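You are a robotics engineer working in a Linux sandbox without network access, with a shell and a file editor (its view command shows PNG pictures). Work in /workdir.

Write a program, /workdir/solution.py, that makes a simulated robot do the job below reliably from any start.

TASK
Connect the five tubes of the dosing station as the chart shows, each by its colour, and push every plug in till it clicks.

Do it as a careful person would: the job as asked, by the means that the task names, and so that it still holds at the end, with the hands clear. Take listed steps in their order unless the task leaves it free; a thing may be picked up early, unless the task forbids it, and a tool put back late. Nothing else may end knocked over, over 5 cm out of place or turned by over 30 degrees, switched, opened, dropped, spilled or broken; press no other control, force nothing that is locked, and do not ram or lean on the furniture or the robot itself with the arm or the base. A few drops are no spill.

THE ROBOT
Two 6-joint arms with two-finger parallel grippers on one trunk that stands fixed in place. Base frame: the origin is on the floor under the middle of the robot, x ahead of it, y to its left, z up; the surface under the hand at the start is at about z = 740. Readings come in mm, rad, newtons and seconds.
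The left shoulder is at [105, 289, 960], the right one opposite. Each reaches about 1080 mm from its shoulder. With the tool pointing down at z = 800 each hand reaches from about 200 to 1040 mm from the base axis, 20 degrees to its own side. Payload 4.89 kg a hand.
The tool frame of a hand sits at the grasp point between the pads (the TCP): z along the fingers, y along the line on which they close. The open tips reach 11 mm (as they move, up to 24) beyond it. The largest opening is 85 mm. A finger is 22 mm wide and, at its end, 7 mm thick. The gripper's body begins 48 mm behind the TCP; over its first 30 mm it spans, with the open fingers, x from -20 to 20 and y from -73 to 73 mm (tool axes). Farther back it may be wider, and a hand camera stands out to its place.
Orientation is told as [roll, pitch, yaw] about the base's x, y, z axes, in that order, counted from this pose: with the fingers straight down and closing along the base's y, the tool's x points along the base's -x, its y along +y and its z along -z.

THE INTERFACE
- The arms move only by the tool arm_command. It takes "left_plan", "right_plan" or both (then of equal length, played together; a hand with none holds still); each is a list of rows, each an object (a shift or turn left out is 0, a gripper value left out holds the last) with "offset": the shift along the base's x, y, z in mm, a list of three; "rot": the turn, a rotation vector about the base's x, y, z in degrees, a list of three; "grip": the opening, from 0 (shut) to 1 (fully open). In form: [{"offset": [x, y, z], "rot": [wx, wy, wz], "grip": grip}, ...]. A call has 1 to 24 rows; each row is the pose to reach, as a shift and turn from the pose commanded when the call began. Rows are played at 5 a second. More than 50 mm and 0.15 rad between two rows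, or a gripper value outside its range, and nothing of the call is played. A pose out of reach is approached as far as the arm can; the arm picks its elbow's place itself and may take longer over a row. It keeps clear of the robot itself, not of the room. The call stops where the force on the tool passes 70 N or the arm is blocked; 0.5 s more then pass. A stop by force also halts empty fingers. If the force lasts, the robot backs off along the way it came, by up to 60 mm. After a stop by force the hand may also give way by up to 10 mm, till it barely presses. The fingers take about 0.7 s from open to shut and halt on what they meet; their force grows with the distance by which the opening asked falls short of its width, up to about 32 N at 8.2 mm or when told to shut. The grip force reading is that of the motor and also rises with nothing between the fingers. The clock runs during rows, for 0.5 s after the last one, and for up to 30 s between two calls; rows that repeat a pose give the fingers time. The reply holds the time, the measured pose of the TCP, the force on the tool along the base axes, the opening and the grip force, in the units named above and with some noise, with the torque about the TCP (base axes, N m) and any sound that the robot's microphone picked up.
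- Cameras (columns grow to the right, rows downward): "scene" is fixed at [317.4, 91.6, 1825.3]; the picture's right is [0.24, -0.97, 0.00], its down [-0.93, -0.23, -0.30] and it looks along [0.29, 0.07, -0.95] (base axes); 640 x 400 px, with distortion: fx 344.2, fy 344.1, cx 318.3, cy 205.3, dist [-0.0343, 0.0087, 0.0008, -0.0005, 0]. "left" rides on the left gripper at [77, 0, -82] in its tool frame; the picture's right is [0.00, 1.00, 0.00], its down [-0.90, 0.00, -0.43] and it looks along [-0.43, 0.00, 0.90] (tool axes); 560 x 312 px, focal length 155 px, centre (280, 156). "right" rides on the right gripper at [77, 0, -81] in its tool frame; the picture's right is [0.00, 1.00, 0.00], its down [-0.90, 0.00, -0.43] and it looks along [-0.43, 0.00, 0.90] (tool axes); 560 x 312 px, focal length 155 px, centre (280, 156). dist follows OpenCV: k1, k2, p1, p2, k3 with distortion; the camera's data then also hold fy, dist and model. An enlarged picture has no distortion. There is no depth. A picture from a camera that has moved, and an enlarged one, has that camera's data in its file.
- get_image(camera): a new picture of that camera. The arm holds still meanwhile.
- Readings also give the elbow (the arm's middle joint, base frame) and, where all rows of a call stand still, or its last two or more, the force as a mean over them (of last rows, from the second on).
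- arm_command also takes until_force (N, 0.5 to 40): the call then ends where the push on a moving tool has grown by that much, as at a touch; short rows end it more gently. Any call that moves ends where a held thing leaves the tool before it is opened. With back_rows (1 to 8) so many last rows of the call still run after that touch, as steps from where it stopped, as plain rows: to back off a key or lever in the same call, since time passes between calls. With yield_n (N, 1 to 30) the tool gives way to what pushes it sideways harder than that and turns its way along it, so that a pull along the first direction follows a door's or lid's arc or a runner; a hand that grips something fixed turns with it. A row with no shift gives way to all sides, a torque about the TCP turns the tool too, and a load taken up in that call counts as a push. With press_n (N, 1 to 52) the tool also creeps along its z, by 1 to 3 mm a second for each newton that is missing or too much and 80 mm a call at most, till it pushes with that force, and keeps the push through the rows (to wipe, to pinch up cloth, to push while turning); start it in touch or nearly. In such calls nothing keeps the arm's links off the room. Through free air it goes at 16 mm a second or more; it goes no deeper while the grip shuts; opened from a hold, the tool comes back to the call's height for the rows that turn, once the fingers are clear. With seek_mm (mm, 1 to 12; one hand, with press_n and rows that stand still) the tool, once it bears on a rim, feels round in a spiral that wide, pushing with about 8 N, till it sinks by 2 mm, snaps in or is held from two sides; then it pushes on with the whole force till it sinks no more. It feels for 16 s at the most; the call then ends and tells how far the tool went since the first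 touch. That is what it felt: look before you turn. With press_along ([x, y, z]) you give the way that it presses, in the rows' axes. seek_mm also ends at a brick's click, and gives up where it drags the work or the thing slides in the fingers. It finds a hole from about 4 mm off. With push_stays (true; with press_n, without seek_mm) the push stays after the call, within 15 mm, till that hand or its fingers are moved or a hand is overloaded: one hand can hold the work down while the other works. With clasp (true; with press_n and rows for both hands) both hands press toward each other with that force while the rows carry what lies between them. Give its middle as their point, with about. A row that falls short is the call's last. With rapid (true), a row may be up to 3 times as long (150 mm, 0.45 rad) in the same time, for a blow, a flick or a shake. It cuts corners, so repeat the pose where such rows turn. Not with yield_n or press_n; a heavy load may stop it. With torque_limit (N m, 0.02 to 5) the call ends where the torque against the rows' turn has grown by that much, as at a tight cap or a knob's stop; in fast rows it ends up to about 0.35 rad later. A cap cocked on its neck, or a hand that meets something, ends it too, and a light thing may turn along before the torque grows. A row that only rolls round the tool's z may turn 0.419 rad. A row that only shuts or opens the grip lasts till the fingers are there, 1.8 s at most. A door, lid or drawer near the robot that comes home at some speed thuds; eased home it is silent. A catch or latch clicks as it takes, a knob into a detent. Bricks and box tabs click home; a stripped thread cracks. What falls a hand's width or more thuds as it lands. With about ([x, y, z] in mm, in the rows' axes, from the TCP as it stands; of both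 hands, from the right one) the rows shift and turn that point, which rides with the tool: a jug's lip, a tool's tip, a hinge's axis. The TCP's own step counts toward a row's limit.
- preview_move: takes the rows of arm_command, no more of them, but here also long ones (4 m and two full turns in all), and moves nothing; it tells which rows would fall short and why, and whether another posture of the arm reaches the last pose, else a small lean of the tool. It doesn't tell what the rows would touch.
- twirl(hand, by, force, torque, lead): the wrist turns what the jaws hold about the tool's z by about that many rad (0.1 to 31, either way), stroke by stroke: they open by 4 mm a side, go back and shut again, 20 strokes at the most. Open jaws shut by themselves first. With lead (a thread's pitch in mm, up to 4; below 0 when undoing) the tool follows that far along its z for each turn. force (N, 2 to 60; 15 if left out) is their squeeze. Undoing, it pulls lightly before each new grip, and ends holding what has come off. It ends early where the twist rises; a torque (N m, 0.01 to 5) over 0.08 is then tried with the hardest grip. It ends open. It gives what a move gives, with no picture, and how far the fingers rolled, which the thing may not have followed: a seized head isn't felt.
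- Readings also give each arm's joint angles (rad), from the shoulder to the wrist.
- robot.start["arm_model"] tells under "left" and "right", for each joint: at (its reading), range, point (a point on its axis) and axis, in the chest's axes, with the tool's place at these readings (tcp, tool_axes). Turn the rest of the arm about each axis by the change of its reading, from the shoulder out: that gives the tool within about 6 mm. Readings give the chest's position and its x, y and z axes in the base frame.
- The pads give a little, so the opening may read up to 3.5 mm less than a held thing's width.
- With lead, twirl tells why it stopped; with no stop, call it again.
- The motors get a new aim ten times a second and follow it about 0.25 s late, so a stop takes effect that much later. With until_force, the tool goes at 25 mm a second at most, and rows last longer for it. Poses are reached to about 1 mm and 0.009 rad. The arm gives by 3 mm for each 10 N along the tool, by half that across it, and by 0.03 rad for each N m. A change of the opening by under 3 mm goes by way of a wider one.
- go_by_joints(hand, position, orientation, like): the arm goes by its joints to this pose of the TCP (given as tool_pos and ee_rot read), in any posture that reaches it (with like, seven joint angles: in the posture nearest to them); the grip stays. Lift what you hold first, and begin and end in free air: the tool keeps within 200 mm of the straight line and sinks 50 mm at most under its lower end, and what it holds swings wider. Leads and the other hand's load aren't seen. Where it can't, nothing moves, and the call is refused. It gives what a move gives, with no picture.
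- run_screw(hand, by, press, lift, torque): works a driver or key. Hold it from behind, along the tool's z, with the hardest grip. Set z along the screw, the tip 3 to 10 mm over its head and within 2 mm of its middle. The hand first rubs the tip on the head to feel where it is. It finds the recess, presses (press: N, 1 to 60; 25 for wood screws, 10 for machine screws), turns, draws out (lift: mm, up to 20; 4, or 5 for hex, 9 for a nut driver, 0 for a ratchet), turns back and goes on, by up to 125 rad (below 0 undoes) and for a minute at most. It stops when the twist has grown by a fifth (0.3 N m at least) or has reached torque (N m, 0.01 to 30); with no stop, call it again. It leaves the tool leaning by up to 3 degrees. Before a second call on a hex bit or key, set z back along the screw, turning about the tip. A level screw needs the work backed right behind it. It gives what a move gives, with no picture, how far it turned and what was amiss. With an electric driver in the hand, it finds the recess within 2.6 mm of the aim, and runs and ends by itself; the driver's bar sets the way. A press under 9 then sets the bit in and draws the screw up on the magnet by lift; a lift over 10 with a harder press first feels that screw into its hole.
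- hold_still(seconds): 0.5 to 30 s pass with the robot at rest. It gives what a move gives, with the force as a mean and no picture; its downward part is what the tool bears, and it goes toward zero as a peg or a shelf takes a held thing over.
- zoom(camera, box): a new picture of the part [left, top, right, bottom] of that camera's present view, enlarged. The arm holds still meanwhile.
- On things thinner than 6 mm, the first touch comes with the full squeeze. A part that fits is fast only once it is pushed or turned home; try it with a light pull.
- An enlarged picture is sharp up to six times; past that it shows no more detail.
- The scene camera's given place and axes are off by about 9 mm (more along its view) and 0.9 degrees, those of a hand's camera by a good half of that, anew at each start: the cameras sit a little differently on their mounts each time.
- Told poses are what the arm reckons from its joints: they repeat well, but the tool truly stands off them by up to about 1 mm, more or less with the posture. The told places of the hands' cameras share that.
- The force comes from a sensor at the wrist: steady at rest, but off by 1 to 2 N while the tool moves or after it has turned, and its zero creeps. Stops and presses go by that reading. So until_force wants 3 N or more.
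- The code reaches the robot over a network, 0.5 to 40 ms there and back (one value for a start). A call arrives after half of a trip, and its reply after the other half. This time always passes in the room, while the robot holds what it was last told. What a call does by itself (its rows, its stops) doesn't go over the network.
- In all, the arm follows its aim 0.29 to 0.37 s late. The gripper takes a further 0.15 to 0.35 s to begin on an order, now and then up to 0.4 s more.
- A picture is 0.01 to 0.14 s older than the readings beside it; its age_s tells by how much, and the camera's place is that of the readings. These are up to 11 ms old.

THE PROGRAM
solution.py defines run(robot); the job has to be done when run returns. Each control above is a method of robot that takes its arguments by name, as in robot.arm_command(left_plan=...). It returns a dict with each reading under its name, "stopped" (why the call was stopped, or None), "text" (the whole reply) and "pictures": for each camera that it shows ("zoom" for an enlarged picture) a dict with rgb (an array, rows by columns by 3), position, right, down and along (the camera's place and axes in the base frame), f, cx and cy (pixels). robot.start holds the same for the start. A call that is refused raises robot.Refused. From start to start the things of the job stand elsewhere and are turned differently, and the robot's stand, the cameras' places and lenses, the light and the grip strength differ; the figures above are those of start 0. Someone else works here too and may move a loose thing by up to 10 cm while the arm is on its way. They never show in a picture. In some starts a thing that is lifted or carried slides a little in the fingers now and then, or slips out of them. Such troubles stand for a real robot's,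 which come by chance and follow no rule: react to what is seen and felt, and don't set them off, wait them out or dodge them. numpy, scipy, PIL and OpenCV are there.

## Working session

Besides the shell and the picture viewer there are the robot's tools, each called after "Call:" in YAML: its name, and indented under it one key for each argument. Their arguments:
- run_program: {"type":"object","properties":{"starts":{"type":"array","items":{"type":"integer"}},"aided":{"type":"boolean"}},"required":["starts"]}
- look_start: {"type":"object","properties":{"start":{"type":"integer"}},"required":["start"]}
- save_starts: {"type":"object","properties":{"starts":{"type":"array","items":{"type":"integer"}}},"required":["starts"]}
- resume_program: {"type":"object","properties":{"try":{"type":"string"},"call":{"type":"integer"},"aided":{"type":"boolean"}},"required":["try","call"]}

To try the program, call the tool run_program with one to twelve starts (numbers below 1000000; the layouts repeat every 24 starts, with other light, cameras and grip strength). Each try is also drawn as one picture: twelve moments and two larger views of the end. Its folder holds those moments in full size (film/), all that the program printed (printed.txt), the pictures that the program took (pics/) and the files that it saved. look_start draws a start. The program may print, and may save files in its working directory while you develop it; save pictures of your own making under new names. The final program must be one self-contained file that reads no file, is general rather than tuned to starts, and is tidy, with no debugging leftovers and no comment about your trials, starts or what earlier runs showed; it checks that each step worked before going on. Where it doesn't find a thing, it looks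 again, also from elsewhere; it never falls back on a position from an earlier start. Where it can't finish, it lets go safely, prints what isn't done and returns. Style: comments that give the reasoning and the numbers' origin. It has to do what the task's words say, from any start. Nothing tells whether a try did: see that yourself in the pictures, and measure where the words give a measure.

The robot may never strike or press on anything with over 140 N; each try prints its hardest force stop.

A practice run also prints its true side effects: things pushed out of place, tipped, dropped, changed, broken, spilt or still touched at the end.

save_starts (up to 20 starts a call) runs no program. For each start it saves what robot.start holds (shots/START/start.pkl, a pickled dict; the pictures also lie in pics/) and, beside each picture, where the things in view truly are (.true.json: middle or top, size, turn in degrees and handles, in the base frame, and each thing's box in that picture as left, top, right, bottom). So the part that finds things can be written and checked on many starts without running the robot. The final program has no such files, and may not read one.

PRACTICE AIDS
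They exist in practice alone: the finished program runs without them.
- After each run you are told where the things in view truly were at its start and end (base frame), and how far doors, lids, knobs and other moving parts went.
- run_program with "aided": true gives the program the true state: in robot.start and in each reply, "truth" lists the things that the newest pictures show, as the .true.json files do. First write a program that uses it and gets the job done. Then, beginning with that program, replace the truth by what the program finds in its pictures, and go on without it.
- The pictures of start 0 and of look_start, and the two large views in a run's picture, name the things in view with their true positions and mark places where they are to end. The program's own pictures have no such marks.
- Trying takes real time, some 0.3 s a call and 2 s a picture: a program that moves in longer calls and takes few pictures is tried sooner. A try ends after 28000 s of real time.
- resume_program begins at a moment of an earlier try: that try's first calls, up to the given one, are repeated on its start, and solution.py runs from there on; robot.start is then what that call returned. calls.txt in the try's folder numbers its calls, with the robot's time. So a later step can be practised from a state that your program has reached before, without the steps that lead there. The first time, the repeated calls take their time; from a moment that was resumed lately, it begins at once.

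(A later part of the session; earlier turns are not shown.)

View /workdir/v/s0.png

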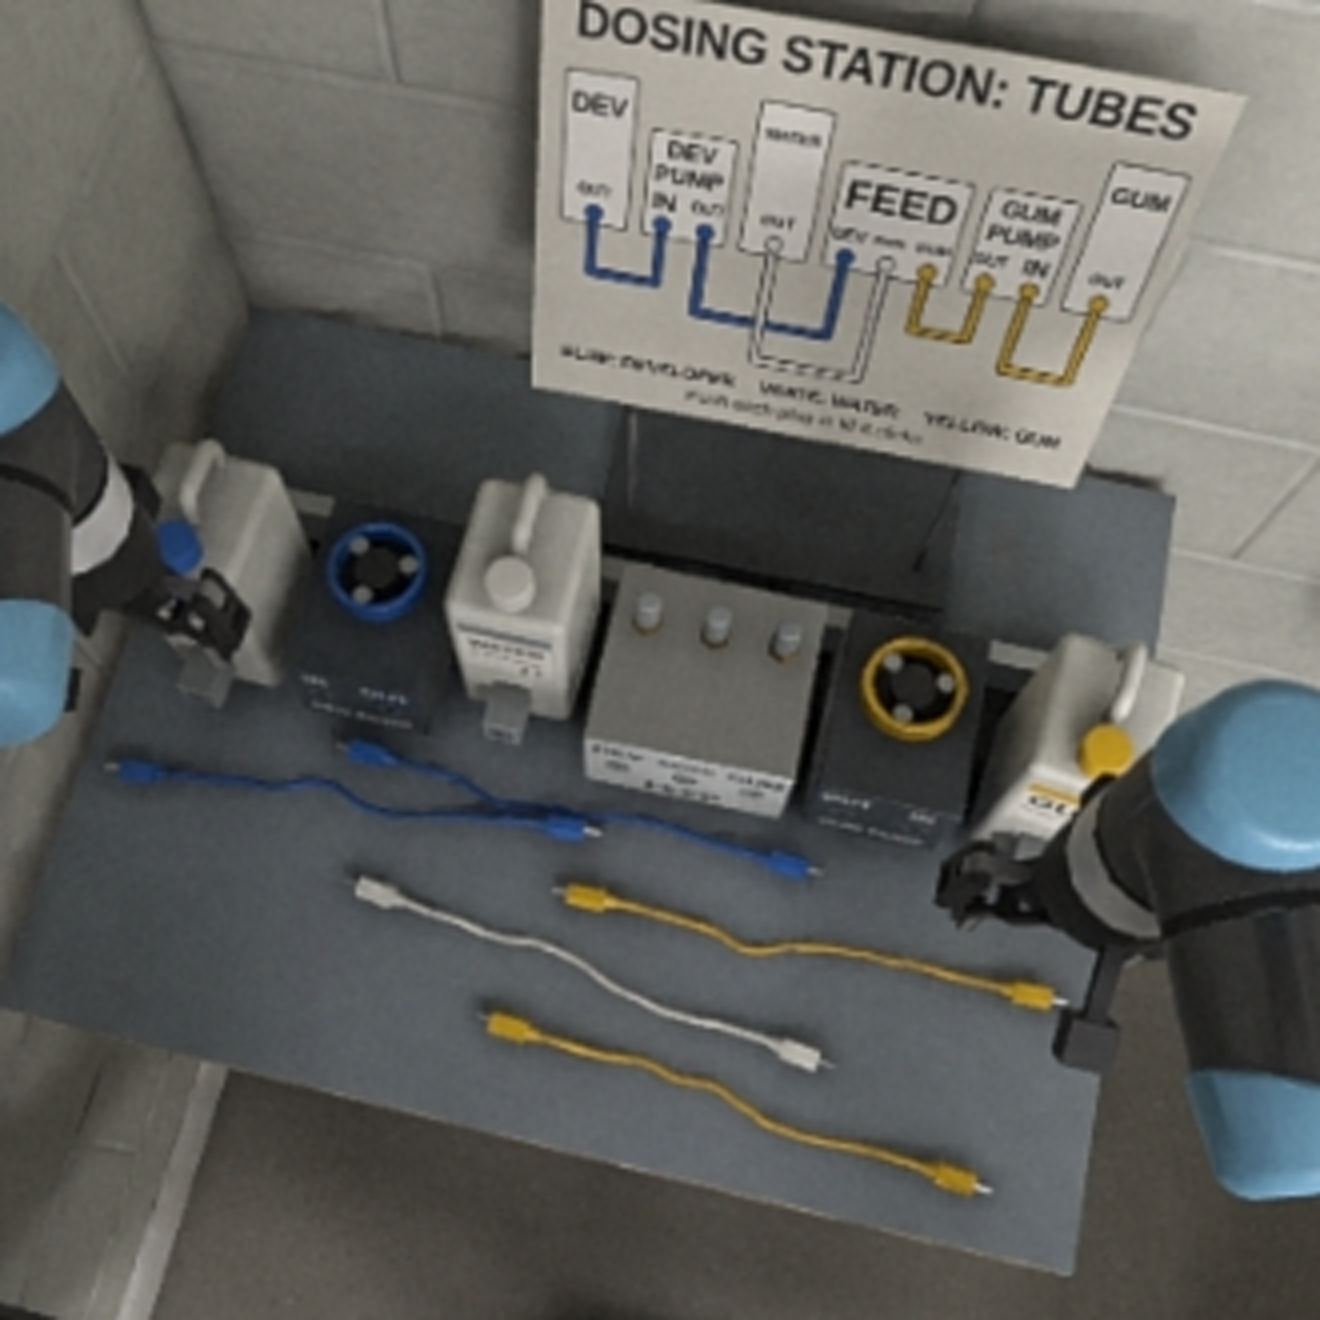

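View /workdir/v/m0.png

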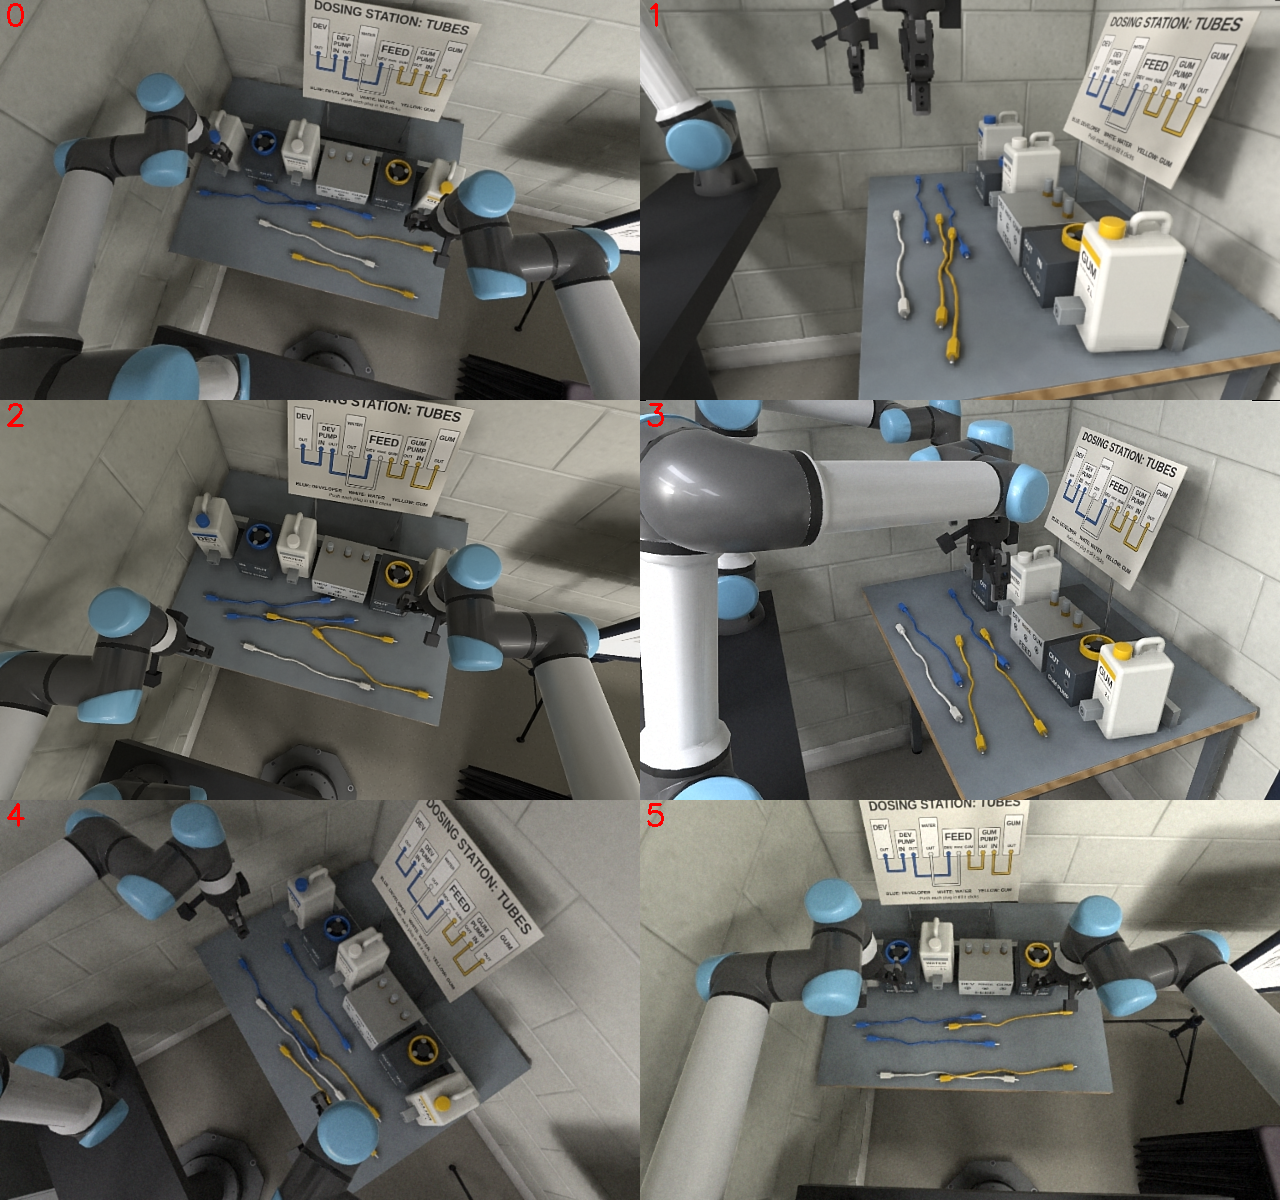

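View /workdir/v/m1.png

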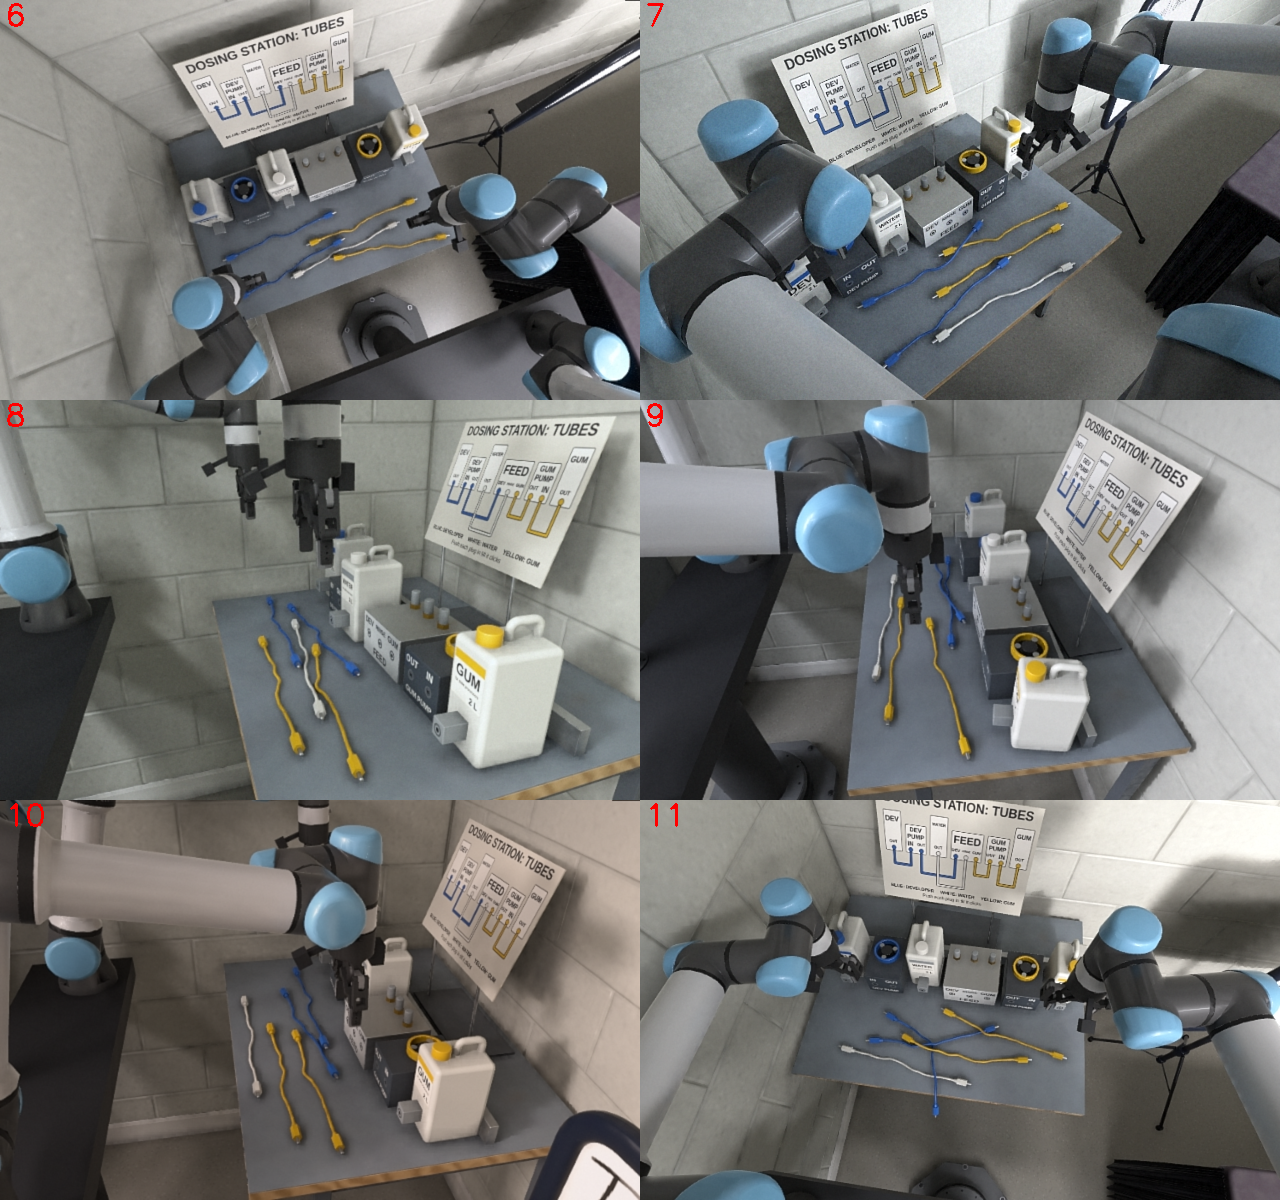

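View /workdir/v/m2.png

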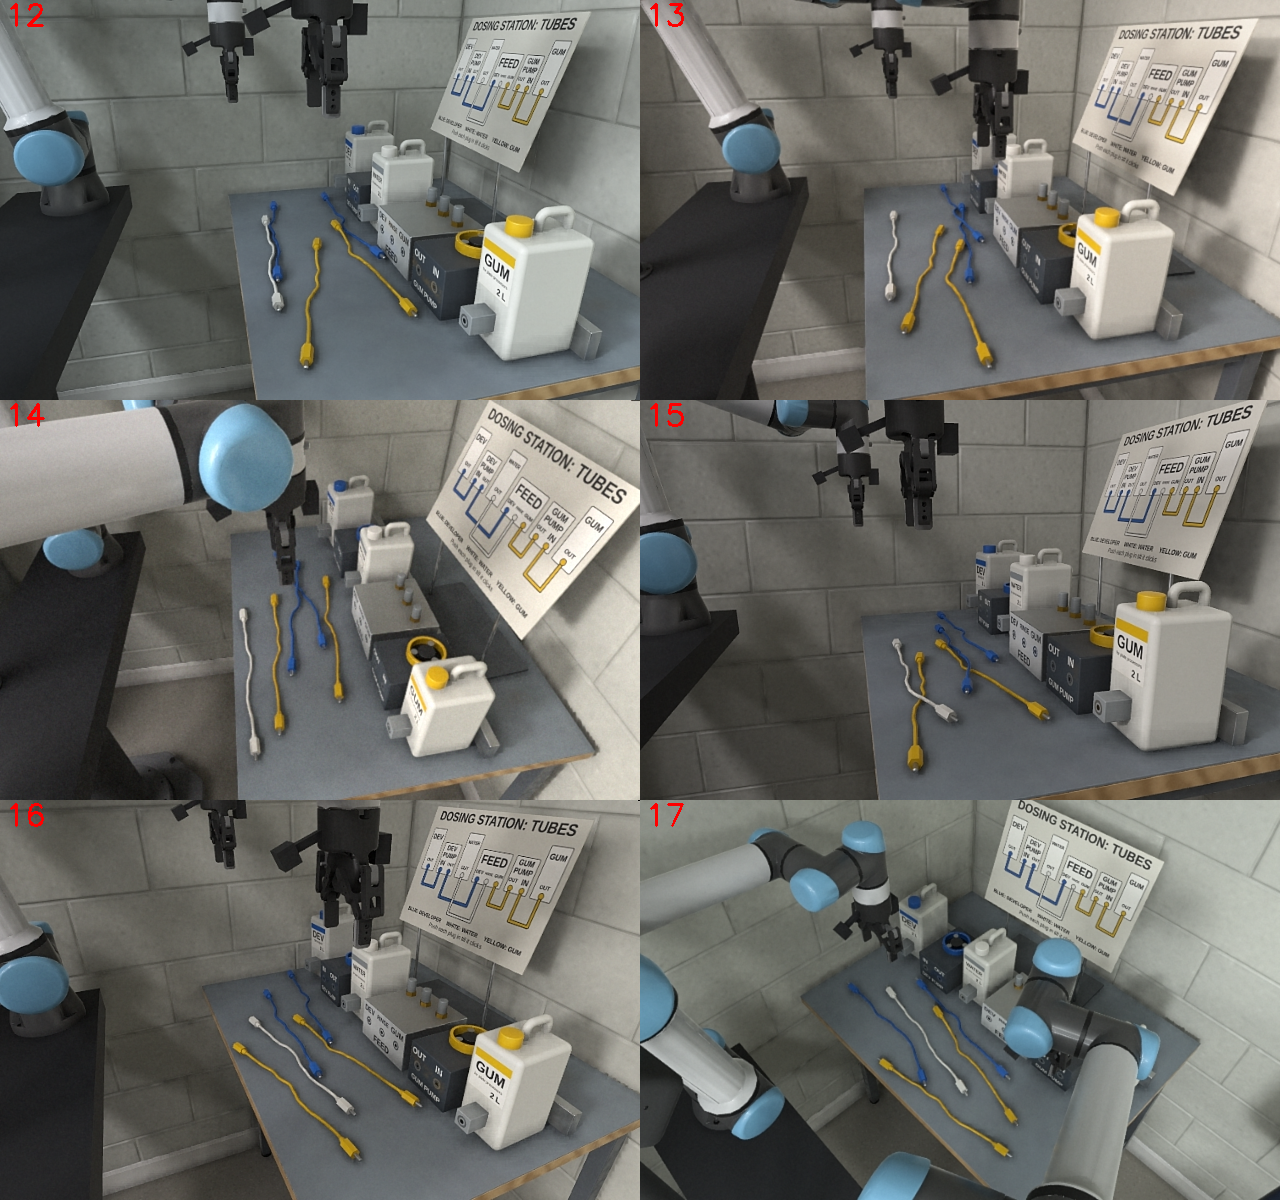

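View /workdir/v/m3.png

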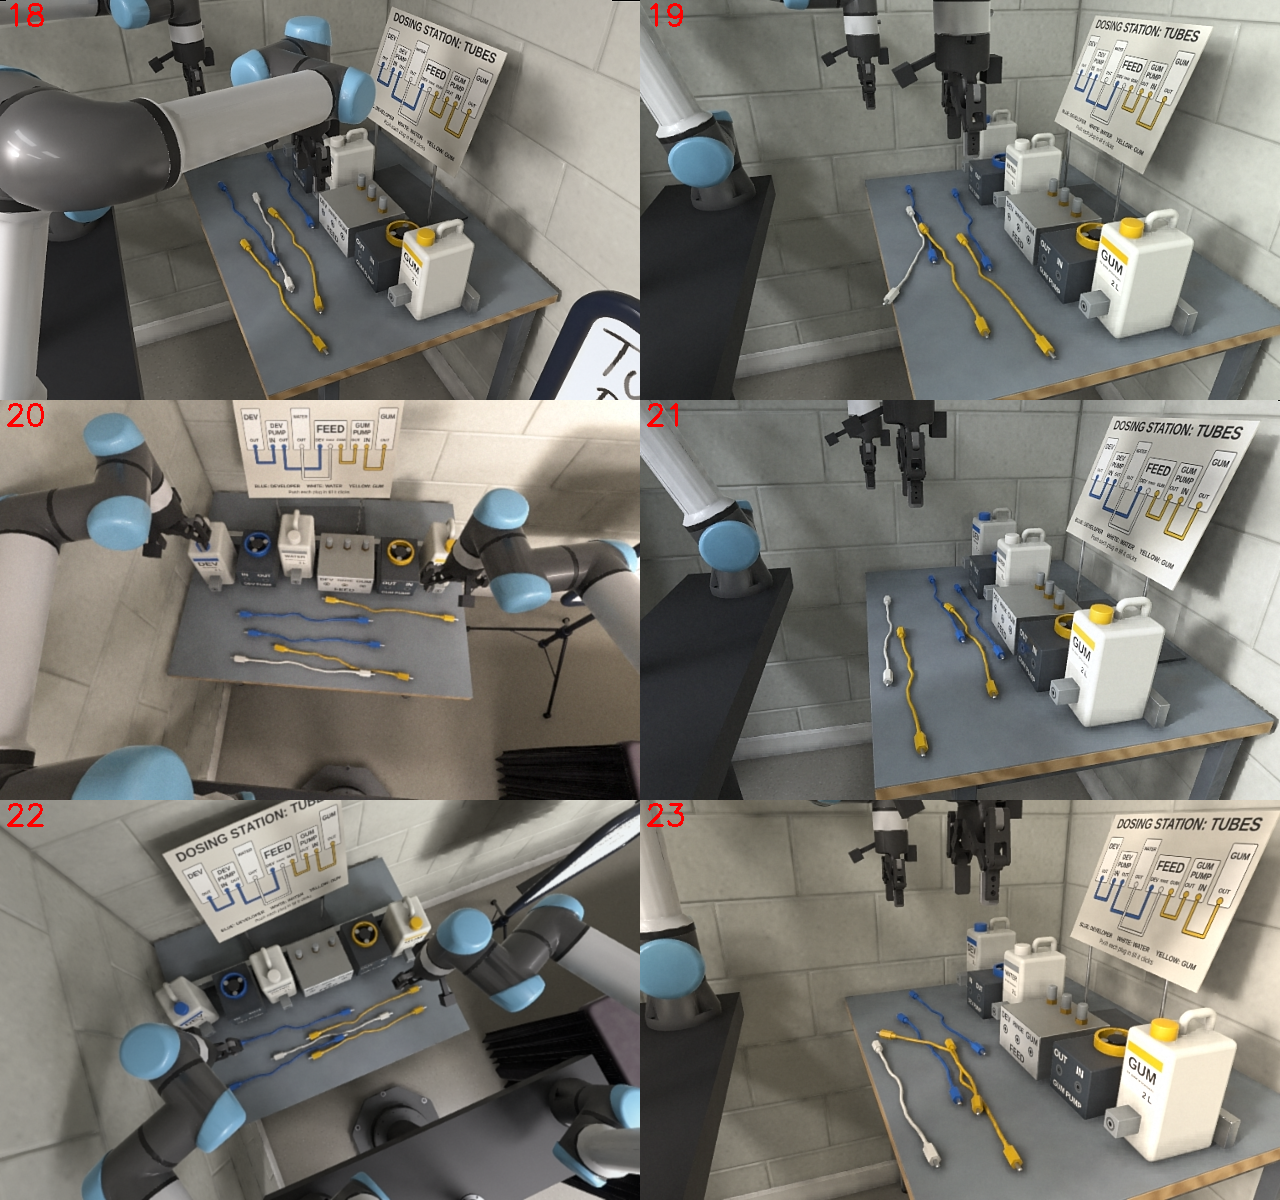

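```bash
cd /workdir; python3 -c "
import json,pickle,numpy as np
for s in range(24):
    d=pickle.load(open(f'shots/{s}/start.pkl','rb'))
    T={}
    for c in ['scene','left','right']:
        for t in json.load(open(f'shots/{s}/pics/000_{c}.true.json'))['things']:
            T[(t['name'],tuple(t['centre']))]=t
    print(s,'L',d['left_tool_pos'],d['left_ee_rot'],'R',d['right_tool_pos'],'cam',d['pictures']['scene']['position'],d['pictures']['scene']['f'],d['chest position'])
    print('   ',' '.join(f\"{t['name'][0]}{[int(x) for x in t['centre']]}/{int(t['yaw'])}\"+('' if t['tilt']==90 else f't{t[\"tilt\"]}') for t in T.values() if 'tube' not in t['name']).replace(', ',','))
"
```

```text
0 L [615.1, 467.3, 1051.5] [0.0, 0.0, 0.0] R [549.1, -110.6, 1076.5] cam [ 317.4   91.6 1825.3] 344.2 [0.0, -0.2, 960.0]
    b[600,577,748]/6 b[638,204,748]/6 b[662,391,748]/-2 b[649,16,748]/-2 w[546,349,748]/-8 w[497,-23,748]/-8 y[583,179,748]/1 y[589,-196,748]/1 y[464,214,748]/-5 y[431,-160,748]/-5 d[742,526,851]/-93t0
1 L [436.0, 351.9, 1058.4] [0.0, 0.0, 0.0] R [535.9, -163.0, 1113.9] cam [ 491.9 -701.5 1214.3] 414.4 [-0.1, -0.0, 959.8]
    b[641,431,748]/0 b[643,56,748]/0 b[581,508,748]/-2 b[568,133,748]/-2 w[506,262,748]/-1 w[502,-113,748]/-1 y[629,144,748]/-9 y[570,-227,748]/-13 y[609,224,748]/-5 y[563,-148,748]/-10 g[815,-225,851]/-97t0
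2 L [431.4, 357.9, 1037.2] [0.002, -0.002, -0.002] R [647.2, -145.4, 1020.7] cam [ 365.1   36.7 1801.6] 344.8 [-0.0, -0.1, 960.2]
    b[631,466,748]/3 b[718,102,748]/20 b[590,380,748]/13 b[672,14,748]/17 w[511,297,748]/-3 w[486,-78,748]/-4 y[623,258,748]/1t89 y[643,-117,748]/3 y[606,105,748]/-29 y[507,-250,748]/0 g[817,-213,851]/-91t0
3 L [633.6, 346.9, 1033.2] [0.0, -0.001, 0.0] R [554.6, -84.7, 1059.3] cam [ 189.5 -880.3 1535.9] 526.4 [-0.1, -0.0, 960.0]
    b[675,425,748]/-3 b[670,50,748]/4t88 b[511,400,748]/7 b[540,28,748]/-4 w[473,293,748]/3 w[493,-82,748]/3 y[679,186,748]/-4 y[643,-187,748]/-5 y[602,181,748]/-15 y[507,-182,748]/-15 d[812,352,796]/-89t0
4 L [599.7, 481.0, 1089.1] [0.0, 0.0, 0.0] R [560.0, -26.0, 1067.0] cam [ 526.7    8.1 1818.9] 364.1 [-0.0, 0.3, 959.9]
    b[742,517,748]/-1 b[733,142,748]/-1 b[591,542,748]/4 b[632,169,748]/11 w[575,392,748]/10 w[637,22,748]/10 y[651,304,748]/7 y[694,-68,748]/7 y[565,225,748]/10 y[632,-144,748]/10 g[828,-121,851]/-95t0
5 L [588.4, 332.0, 1095.1] [0.0, 0.0, 0.0] R [613.8, -79.4, 1037.3] cam [ 256.2  127.1 1760. ] 342.7 [-0.1, 0.1, 960.1]
    b[623,468,748]/6 b[659,95,748]/6 b[579,428,748]/-1 b[570,53,748]/-1 w[463,371,748]/1 w[462,-4,748]/-4 y[624,173,748]/9 y[684,-197,748]/9 y[459,192,748]/8t89 y[501,-181,748]/6 g[819,-91,796]/-90t0
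6 L [550.3, 399.4, 1044.6] [0.0, 0.0, 0.002] R [549.2, -110.6, 1050.8] cam [ 546.1  188.5 1827.2] 309.0 [0.0, 0.1, 959.8]
    b[650,482,748]/4 b[673,108,748]/4 b[511,481,748]/10 b[573,112,748]/10 w[516,282,748]/7 w[563,-90,748]/7 y[601,193,748]/3 y[618,-182,748]/3 y[523,133,748]/-9 y[464,-238,748]/-9 d[813,474,851]/-93t0
7 L [602.9, 439.2, 1111.2] [0.0, 0.0, 0.0] R [596.0, -87.7, 1043.0] cam [ 213.5  456.9 1654.6] 397.2 [0.1, 0.1, 959.9]
    b[691,367,748]/-10 b[700,0,749]/19t85 b[535,399,748]/6 b[566,26,748]/3 w[509,276,748]/-2 w[451,-94,748]/-13 y[684,122,748]/-12 y[598,-242,748]/-12 y[598,207,748]/-6 y[555,-165,748]/-8 g[819,-91,796]/-90t0
8 L [527.6, 373.9, 1031.9] [0.002, -0.002, -0.002] R [553.2, -90.5, 1044.3] cam [ 376.3 -668.1 1189.7] 430.5 [0.1, -0.1, 959.9]
    b[637,431,748]/6 b[675,58,748]/6 b[590,504,748]/-3 b[573,129,748]/-3 w[619,318,748]/-8 w[568,-54,748]/-8 y[628,166,748]/-14 y[576,-205,748]/-6 y[522,246,748]/-2 y[508,-129,748]/-2 g[780,-218,851]/-93t0
9 L [575.2, 383.5, 1065.2] [0.0, 0.0, 0.0] R [583.2, -138.1, 1046.0] cam [ 595.3 -623.  1442.3] 376.0 [-0.2, -0.0, 959.9]
    b[636,496,748]/8 b[703,128,748]/18t88 b[697,415,748]/-5 b[667,41,748]/-3 w[517,329,748]/-6 w[476,-43,748]/-6 y[615,116,748]/7 y[662,-256,748]/7 y[538,214,748]/-5 y[507,-160,748]/-5 g[802,-230,851]/-102t0
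10 L [674.8, 369.6, 1070.0] [0.0, -0.002, 0.0] R [627.2, -190.5, 1038.0] cam [ 405.5 -949.5 1528.6] 526.4 [0.0, 0.2, 959.9]
    b[647,475,748]/1 b[654,100,748]/1 b[592,355,748]/9 b[652,-15,748]/9 w[476,329,748]/-1 w[473,-46,748]/-1 y[591,142,748]/3 y[612,-233,748]/3 y[531,183,748]/1 y[536,-192,748]/1 g[819,-215,851]/-90t0
11 L [642.1, 398.7, 1025.1] [-0.002, 0.0, 0.0] R [607.4, -150.8, 1089.9] cam [ 289.8   61.6 1776.2] 333.7 [0.1, 0.1, 960.2]
    b[653,316,748]/-23 b[388,129,703]/-91t40 b[567,351,748]/8 b[656,-8,748]/27 w[528,429,748]/-8 w[475,58,748]/-6 y[693,135,748]/-21t89 y[596,-226,748]/-11 y[589,251,749]/-24t86 y[569,-118,748]/8 d[820,475,851]/-90t0
12 L [448.8, 336.0, 1057.8] [0.0, 0.0, 0.0] R [544.2, -133.5, 1100.4] cam [ 399.  -712.  1185.6] 453.1 [0.0, -0.2, 960.0]
    b[697,475,748]/-1 b[722,101,748]/11 b[545,433,748]/-7 b[502,61,748]/-7 w[511,337,748]/-4 w[488,-37,748]/-4 y[674,268,748]/4 y[702,-106,748]/4 y[607,176,748]/-15 y[509,-186,748]/-15 g[819,-215,851]/-90t0
13 L [422.4, 368.5, 1064.0] [0.0, 0.0, 0.0] R [552.4, -96.5, 1025.5] cam [ 361.1 -733.4 1182.9] 424.2 [0.1, 0.1, 960.0]
    b[578,510,748]/-2 b[598,136,748]/9t89 b[600,333,748]/-9 b[535,-36,748]/-12 w[408,311,748]/-5 w[378,-63,748]/-5 y[546,104,748]/-23 y[505,-262,748]/0 y[515,194,748]/-24 y[400,-163,748]/-18 g[719,-91,796]/-90t0
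14 L [546.5, 412.1, 1103.4] [0.0, 0.0, 0.0] R [553.7, -85.8, 1119.1] cam [ 526.  -587.2 1499.4] 410.5 [0.1, 0.1, 959.9]
    b[624,367,749]/-10t88 b[562,-3,748]/-9 b[572,425,748]/15 b[645,60,748]/-1 w[459,186,748]/1 w[466,-189,748]/1 y[695,282,748]/-6 y[655,-90,748]/-7 y[543,230,748]/-4 y[519,-144,748]/-4 d[783,478,851]/-85t0
15 L [485.7, 427.1, 1023.6] [0.0, -0.002, 0.0] R [555.7, -72.6, 1041.9] cam [ 470.2 -666.6 1070. ] 440.8 [-0.1, -0.1, 959.9]
    b[705,545,748]/5 b[740,171,748]/5 b[673,407,748]/6 b[650,36,748]/-15t89 w[555,311,748]/-1 w[594,-57,749]/24t88 y[652,281,748]/13 y[734,-85,748]/12 y[592,204,748]/-10 y[530,-166,748]/-8 g[860,-175,851]/-92t0
16 L [493.1, 367.2, 1128.4] [0.0, 0.0, 0.0] R [551.5, -100.5, 1106.5] cam [ 294.9 -585.7 1292.8] 416.2 [-0.0, 0.1, 960.1]
    b[696,534,748]/-7 b[650,161,748]/-7 b[588,433,748]/-2 b[575,58,748]/-2 w[512,301,748]/12 w[582,-66,748]/11 y[617,266,748]/13 y[704,-99,748]/13 y[448,202,748]/19 y[542,-160,748]/8 g[797,-214,851]/-89t0
17 L [490.2, 345.7, 1069.9] [0.0, 0.0, 0.0] R [555.9, -69.7, 1018.3] cam [  37.8 -374.7 1903. ] 524.6 [-0.1, -0.1, 960.0]
    b[662,420,748]/-7 b[615,48,748]/-7 b[508,545,748]/1 b[456,180,748]/-26 w[577,457,748]/-11 w[508,88,748]/-14 y[628,312,748]/-14 y[539,-52,748]/-14 y[412,275,748]/7 y[460,-96,748]/7 g[769,-165,851]/-90t0
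18 L [423.2, 442.2, 1064.6] [0.0, 0.0, -0.002] R [560.0, 16.8, 1053.5] cam [ 246.6 -788.3 1599.5] 526.4 [-0.0, 0.1, 960.2]
    b[657,625,748]/-2 b[647,250,748]/-5 b[472,517,748]/8 b[510,144,751]/7t94 w[548,421,748]/-5 w[516,47,748]/-5 y[569,333,748]/14 y[555,-37,748]/-13 y[461,227,748]/8 y[514,-144,748]/8 g[770,9,796]/-90t0
19 L [448.8, 336.1, 1044.0] [0.0, 0.0, 0.002] R [545.9, -126.4, 1077.6] cam [ 374.5 -707.1 1275.6] 429.4 [-0.0, -0.1, 959.9]
    b[676,386,748]/-5 b[644,12,748]/-5 b[550,448,748]/0 b[538,74,748]/-6 w[529,307,748]/1 w[428,-42,748]/-37 y[621,128,748]/6 y[657,-245,748]/6 y[543,201,750]/8t88 y[571,-172,748]/-1 g[819,-215,851]/-90t0
20 L [639.8, 435.2, 1122.8] [0.0, -0.002, -0.002] R [625.9, -162.6, 1021.3] cam [ 230.8  101.6 1753.6] 349.4 [0.1, 0.1, 959.9]
    b[638,380,748]/1 b[643,5,748]/1 b[577,343,748]/-2 b[567,-32,748]/-2 w[494,371,748]/-2 w[478,-4,748]/-2 y[706,115,748]/-6 y[669,-258,748]/-6 y[536,256,748]/-9 y[477,-114,748]/-9 g[819,-215,851]/-90t0
21 L [415.4, 376.7, 1068.7] [0.0, 0.0, 0.0] R [473.2, -35.5, 1109.3] cam [ 407.7 -683.9 1231.4] 417.6 [0.2, 0.1, 960.0]
    b[648,419,748]/3 b[660,44,748]/2 b[583,506,748]/2 b[593,131,748]/2 w[437,372,748]/-3 w[416,-3,748]/-3 y[596,292,748]/17 y[607,-80,748]/-6 y[458,179,748]/0 y[456,-196,748]/0 g[769,-41,796]/-90t0
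22 L [554.5, 455.9, 1109.7] [0.0, 0.0, 0.0] R [557.8, -53.1, 1050.0] cam [ 437.7  256.2 1815.2] 332.9 [0.1, -0.0, 960.0]
    b[628,471,748]/-6 b[591,97,748]/-6 b[506,526,748]/2 b[520,152,748]/2 w[541,360,748]/-2 w[530,-15,748]/-2 y[559,230,748]/2 y[573,-145,748]/2 y[497,247,748]/1 y[504,-128,748]/1 g[741,-167,851]/-93t0
23 L [550.2, 386.2, 1039.0] [0.0, 0.0, 0.0] R [545.9, -126.5, 1123.4] cam [ 329.8 -658.7 1202.7] 444.6 [0.1, -0.1, 960.0]
    b[615,508,748]/8 b[665,136,748]/8 b[547,356,748]/15 b[559,-16,748]/-7 w[460,225,748]/2 w[474,-150,748]/2 y[614,178,748]/-5 y[584,-196,748]/-5 y[490,277,748]/45 y[584,-56,748]/-18t89 d[819,475,851]/-90t0
```

```bash
cd /workdir; python3 -c "
import json
for s in range(24):
    T={}
    for c in ['scene','left','right']:
        for t in json.load(open(f'shots/{s}/pics/000_{c}.true.json'))['things']:
            if 'tube' not in t['name'] and 'plug' not in t['name']: t.pop('box'); T[t['name']]=t
    print(s,list(T.values()))
" | cut -c1-200
cat > lib0.py <<'EOF'
import numpy as np, time
from scipy.spatial.transform import Rotation as Rot
R0=np.diag([-1.,1.,-1.])
def ori(yaw,tilt):
    return Rot.from_euler('z',yaw,degrees=True).as_matrix()@Rot.from_euler('y',-tilt,degrees=True).as_matrix()@R0
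class B:
    def __init__(s,robot):
        s.r=robot; s.last=robot.start
    def pose(s,h):
        return np.array(s.last[h+'_tool_pos'],float), Rot.from_euler('xyz',s.last[h+'_ee_rot']).as_matrix()@R0
    def cmd(s,**k):
        t=time.time()
        s.last=s.r.arm_command(**k)
        print('  cmd',{a:b for a,b in k.items() if 'plan' not in a},'stopped',s.last['stopped'],'t',s.last['t'],'real',round(time.time()-t,1),list(s.last.get('pictures',{})))
        return s.last
    def go(s,h,p,R=None,grip=None,step=40,**k):
        p0,Ra=s.pose(h)
        d=np.array(p,float)-p0
        w=np.zeros(3) if R is None else Rot.from_matrix(R@Ra.T).as_rotvec()
        n=int(max(1,np.ceil(np.linalg.norm(d)/step),np.ceil(np.linalg.norm(w)/0.14)))
        done=0
        while done<n:
            m=min(24,n-done)
            rows=[dict(offset=list(map(float,d*(i+1)/n)),rot=list(map(float,np.degrees(w)*(i+1)/n))) for i in range(m)]
            if grip is not None:
                for r in rows:r['grip']=grip
            r=s.cmd(**{h+'_plan':rows},**k)
            done+=m
            if r['stopped']:break
        print('  at',r[h+'_tool_pos'],r[h+'_ee_rot'],r[h+'_ft_force'],r[h+'_opening'],r[h+'_joint angles'])
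        return r
    def grip(s,h,g,n=1):
        r=s.cmd(**{h+'_plan':[dict(grip=g)]*n}); print('  grip',r[h+'_opening'],r[h+'_grasp_force']); return r
    def zoom(s,c,box):
        t=time.time();r=s.r.zoom(camera=c,box=box); p=r['pictures']['zoom']
        print('  zoom',c,box,p['rgb'].shape,p['f'],p['cx'],p['cy'],round(time.time()-t,1)); return p
    def img(s,c):
        t=time.time();r=s.r.get_image(camera=c); print('  img',c,round(time.time()-t,1)); return r['pictures'][c]
EOF
cat lib0.py > solution.py; cat >> solution.py <<'EOF'
def run(robot):
    b=B(robot)
    print(robot.start.get('truth'))
    b.zoom('scene',[280,0,500,130])
    b.zoom('scene',[230,110,400,230])
    b.go('right',[450,-350,1050])
    r=b.go('left',[560,430,900],ori(0,30))
    print(r['text']); print(r.keys())
    b.img('left')
    b.zoom('left',[140,100,420,256])
    b.go('left',[600,280,860],ori(0,30))
    b.img('left')
    b.zoom('left',[140,100,420,256])
    b.go('left',[600,130,860],ori(0,30))
    b.img('left')
    b.zoom('left',[140,100,420,256])
    b.go('left',[600,-20,860],ori(0,30))
    b.img('left')
    b.zoom('left',[140,100,420,256])
    b.go('left',[560,349,860],ori(0,0))
    b.go('left',[546,349,800],ori(82,0))
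    b.img('left')
    r=b.r.zoom(camera='left',box=[210,140,350,218])
    print(r['text']); print(r.keys())
    b.img('scene')
EOF
```

```text
0 [{'name': 'developer can', 'centre': [742.0, 526.0, 851.0], 'size': [95.0, 159.0, 221.0], 'yaw': -93.0, 'tilt': 0, 'foot_top_z': [740.0, 961.0]}]
1 [{'name': 'gum can', 'centre': [815.0, -225.0, 851.0], 'size': [95.0, 159.0, 221.0], 'yaw': -97.0, 'tilt': 0, 'foot_top_z': [740.0, 961.0]}]
2 [{'name': 'gum can', 'centre': [817.0, -213.0, 851.0], 'size': [95.0, 159.0, 221.0], 'yaw': -91.0, 'tilt': 0, 'foot_top_z': [740.0, 961.0]}]
3 [{'name': 'developer pump', 'centre': [812.0, 352.0, 796.0], 'size': [115.0, 159.0, 113.0], 'yaw': -89.0, 'tilt': 0, 'foot_top_z': [740.0, 853.0]}]
4 [{'name': 'gum can', 'centre': [828.0, -121.0, 851.0], 'size': [95.0, 159.0, 221.0], 'yaw': -95.0, 'tilt': 0, 'foot_top_z': [740.0, 961.0]}]
5 [{'name': 'gum pump', 'centre': [819.0, -91.0, 796.0], 'size': [115.0, 159.0, 113.0], 'yaw': -90.0, 'tilt': 0, 'foot_top_z': [740.0, 853.0]}]
6 [{'name': 'developer can', 'centre': [813.0, 474.0, 851.0], 'size': [95.0, 159.0, 221.0], 'yaw': -93.0, 'tilt': 0, 'foot_top_z': [740.0, 961.0]}]
7 [{'name': 'gum pump', 'centre': [819.0, -91.0, 796.0], 'size': [115.0, 159.0, 113.0], 'yaw': -90.0, 'tilt': 0, 'foot_top_z': [740.0, 853.0]}]
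8 [{'name': 'gum can', 'centre': [780.0, -218.0, 851.0], 'size': [95.0, 159.0, 221.0], 'yaw': -93.0, 'tilt': 0, 'foot_top_z': [740.0, 961.0]}]
9 [{'name': 'gum can', 'centre': [802.0, -230.0, 851.0], 'size': [95.0, 159.0, 221.0], 'yaw': -102.0, 'tilt': 0, 'foot_top_z': [740.0, 961.0]}]
10 [{'name': 'gum can', 'centre': [819.0, -215.0, 851.0], 'size': [95.0, 159.0, 221.0], 'yaw': -90.0, 'tilt': 0, 'foot_top_z': [740.0, 961.0]}]
11 [{'name': 'developer can', 'centre': [820.0, 475.0, 851.0], 'size': [95.0, 159.0, 221.0], 'yaw': -90.0, 'tilt': 0, 'foot_top_z': [740.0, 961.0]}]
12 [{'name': 'gum can', 'centre': [819.0, -215.0, 851.0], 'size': [95.0, 159.0, 221.0], 'yaw': -90.0, 'tilt': 0, 'foot_top_z': [740.0, 961.0]}]
13 [{'name': 'gum pump', 'centre': [719.0, -91.0, 796.0], 'size': [115.0, 159.0, 113.0], 'yaw': -90.0, 'tilt': 0, 'foot_top_z': [740.0, 853.0]}]
14 [{'name': 'developer can', 'centre': [783.0, 478.0, 851.0], 'size': [95.0, 159.0, 221.0], 'yaw': -85.0, 'tilt': 0, 'foot_top_z': [740.0, 961.0]}]
15 [{'name': 'gum can', 'centre': [860.0, -175.0, 851.0], 'size': [95.0, 159.0, 221.0], 'yaw': -92.0, 'tilt': 0, 'foot_top_z': [740.0, 961.0]}]
16 [{'name': 'gum can', 'centre': [797.0, -214.0, 851.0], 'size': [95.0, 159.0, 221.0], 'yaw': -89.0, 'tilt': 0, 'foot_top_z': [740.0, 961.0]}]
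17 [{'name': 'gum can', 'centre': [769.0, -165.0, 851.0], 'size': [95.0, 159.0, 221.0], 'yaw': -90.0, 'tilt': 0, 'foot_top_z': [740.0, 961.0]}]
18 [{'name': 'gum pump', 'centre': [770.0, 9.0, 796.0], 'size': [115.0, 159.0, 113.0], 'yaw': -90.0, 'tilt': 0, 'foot_top_z': [740.0, 853.0]}]
19 [{'name': 'gum can', 'centre': [819.0, -215.0, 851.0], 'size': [95.0, 159.0, 221.0], 'yaw': -90.0, 'tilt': 0, 'foot_top_z': [740.0, 961.0]}]
20 [{'name': 'gum can', 'centre': [819.0, -215.0, 851.0], 'size': [95.0, 159.0, 221.0], 'yaw': -90.0, 'tilt': 0, 'foot_top_z': [740.0, 961.0]}]
21 [{'name': 'gum pump', 'centre': [769.0, -41.0, 796.0], 'size': [115.0, 159.0, 113.0], 'yaw': -90.0, 'tilt': 0, 'foot_top_z': [740.0, 853.0]}]
22 [{'name': 'gum can', 'centre': [741.0, -167.0, 851.0], 'size': [95.0, 159.0, 221.0], 'yaw': -93.0, 'tilt': 0, 'foot_top_z': [740.0, 961.0]}]
23 [{'name': 'developer can', 'centre': [819.0, 475.0, 851.0], 'size': [95.0, 159.0, 221.0], 'yaw': -90.0, 'tilt': 0, 'foot_top_z': [740.0, 961.0]}]
```

Call:
run_program:
  starts: [0]
  aided: true

```text
start 0: the program ran to its end; ended at 15 s after 20 calls; force stops 0; side effects: none; picture: runs/003_start0/film.png
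truly, at the start (base frame, mm): blue tube middle [620.0, 391.0, 745.0]; blue plug middle [600.0, 577.0, 748.0], turned 6.0 degrees; blue plug middle [638.0, 204.0, 748.0], turned 6.0 degrees; blue tube middle [654.0, 204.0, 745.0]; blue plug middle [662.0, 391.0, 748.0], turned -2.0 degrees; blue plug middle [649.0, 16.0, 748.0], turned -2.0 degrees; white tube middle [522.0, 163.0, 745.0]; white plug middle [546.0, 349.0, 748.0], turned -8.0 degrees; white plug middle [497.0, -23.0, 748.0], turned -8.0 degrees; yellow tube middle [585.0, -9.0, 745.0]; yellow plug middle [583.0, 179.0, 748.0], turned 1.0 degrees; yellow plug middle [589.0, -196.0, 748.0], turned 1.0 degrees; yellow tube middle [448.0, 27.0, 745.0]; yellow plug middle [464.0, 214.0, 748.0], turned -5.0 degrees; yellow plug middle [431.0, -160.0, 748.0], turned -5.0 degrees; developer can middle [742.0, 526.0, 851.0], turned -93.0 degrees
truly, at the end (base frame, mm): blue tube middle [620.0, 391.0, 745.0]; blue plug middle [600.0, 577.0, 748.0], turned 6.0 degrees; blue plug middle [638.0, 204.0, 748.0], turned 6.0 degrees; blue tube middle [654.0, 204.0, 745.0]; blue plug middle [662.0, 391.0, 748.0], turned -2.0 degrees; blue plug middle [649.0, 16.0, 748.0], turned -2.0 degrees; white tube middle [522.0, 163.0, 745.0]; white plug middle [546.0, 349.0, 748.0], turned -8.0 degrees; white plug middle [497.0, -23.0, 748.0], turned -8.0 degrees; yellow tube middle [585.0, -9.0, 745.0]; yellow plug middle [583.0, 179.0, 748.0], turned 1.0 degrees; yellow plug middle [589.0, -196.0, 748.0], turned 1.0 degrees; yellow tube middle [448.0, 27.0, 745.0]; yellow plug middle [464.0, 214.0, 748.0], turned -5.0 degrees; yellow plug middle [431.0, -160.0, 748.0], turned -5.0 degrees; developer pump middle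 [770.0, 400.0, 796.0], turned -90.0 degrees
39]
t: 3.9
left_tool_pos: [560.3, 429.8, 900.1]
left_ee_rot: [0.002, -0.523, 0.0]
left_ft_force: [1.0, 0.3, 0.1]
left_ft_torque: [-0.04, 0.1, -0.03]
left_opening: 85.2
left_grasp_force: 0.0
left_joint angles: [-0.386, 0.098, 0.0, 2.431, 3.021, 1.382, -0.339]
left_elbow: [101.0, 429.1, 1383.0]
right_tool_pos: [449.9, -349.7, 1050.0]
right_ee_rot: [0.002, 0.0, -0.002]
right_ft_force: [-0.3, 0.4, -0.3]
right_ft_torque: [-0.06, -0.03, -0.01]
right_opening: 85.2
right_grasp_force: 0.0
right_joint angles: [-0.168, -0.265, 0.0, 2.037, 1.772, 1.569, -0.168]
right_elbow: [-49.0, -393.9, 1370.0]
left joints allow a turn about the tool's z of: [2.618, -3.316]
chest position: [0.0, -0.2, 960.0]
chest axes: [[1.0, 0.0001, -0.0001], [-0.0001, 1.0, 0.0], [0.0001, 0.0, 1.0]]
dict_keys(['stopped', 'text', 't', 'left_tool_pos', 'left_ee_rot', 'left_ft_force', 'left_ft_torque', 'left_opening', 'left_grasp_force', 'left_joint angles', 'left_elbow', 'right_tool_pos', 'right_ee_rot', 'right_ft_force', 'right_ft_torque', 'right_opening', 'right_grasp_force', 'right_joint angles', 'right_elbow', "left joints allow a turn about the tool's z of", 'chest position', 'chest axes', 'truth', 'pictures'])
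  img left 1.2
  zoom left [140, 100, 420, 256] (312, 560, 3) 310.1 280.0 112.0 0.6
  cmd {} stopped None t 5.7 real 1.5 []
  at [599.8, 280.0, 859.8] [0.002, -0.523, 0.0] [0.0, 0.7, 0.3] 85.2 [0.016, 0.339, 0.0, 2.288, 3.15, 1.581, 0.014]
  img left 1.3
  zoom left [140, 100, 420, 256] (312, 560, 3) 310.1 280.0 112.0 0.5
  cmd {} stopped None t 7.3 real 1.1 []
  at [599.6, 129.9, 859.5] [0.004, -0.523, 0.0] [0.4, 0.4, 0.2] 85.2 [0.34, 0.442, 0.0, 2.096, 3.035, 1.742, 0.298]
  img left 0.7
  zoom left [140, 100, 420, 256] (312, 560, 3) 310.1 280.0 112.0 0.5
  cmd {} stopped None t 8.9 real 1.2 []
  at [599.9, -19.8, 860.3] [-0.005, -0.524, -0.003] [-0.1, 0.2, 0.4] 85.2 [0.585, 0.586, 0.0, 1.81, 2.847, 1.843, 0.517]
  img left 0.8
  zoom left [140, 100, 420, 256] (312, 560, 3) 310.1 280.0 112.0 0.5
  cmd {} stopped None t 11.6 real 2.3 []
  at [560.3, 349.2, 860.1] [-0.004, 0.0, 0.0] [0.4, 0.0, 0.1] 85.2 [-0.129, 0.244, 0.0, 2.086, 2.332, 1.567, -0.129]
  cmd {} stopped None t 14.5 real 2.6 []
  at [546.1, 348.6, 799.8] [0.007, -0.001, 1.437] [0.5, 0.3, -0.2] 85.2 [-0.129, 0.346, 0.0, 2.168, 2.508, 1.574, 1.307]
  img left 0.9
4.00 times; it has an f, cx and cy of its own
dict_keys(['stopped', 'text', '4.00 times; it has an f, cx and cy of its own', 'truth', 'pictures'])
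  img scene 1.0
```

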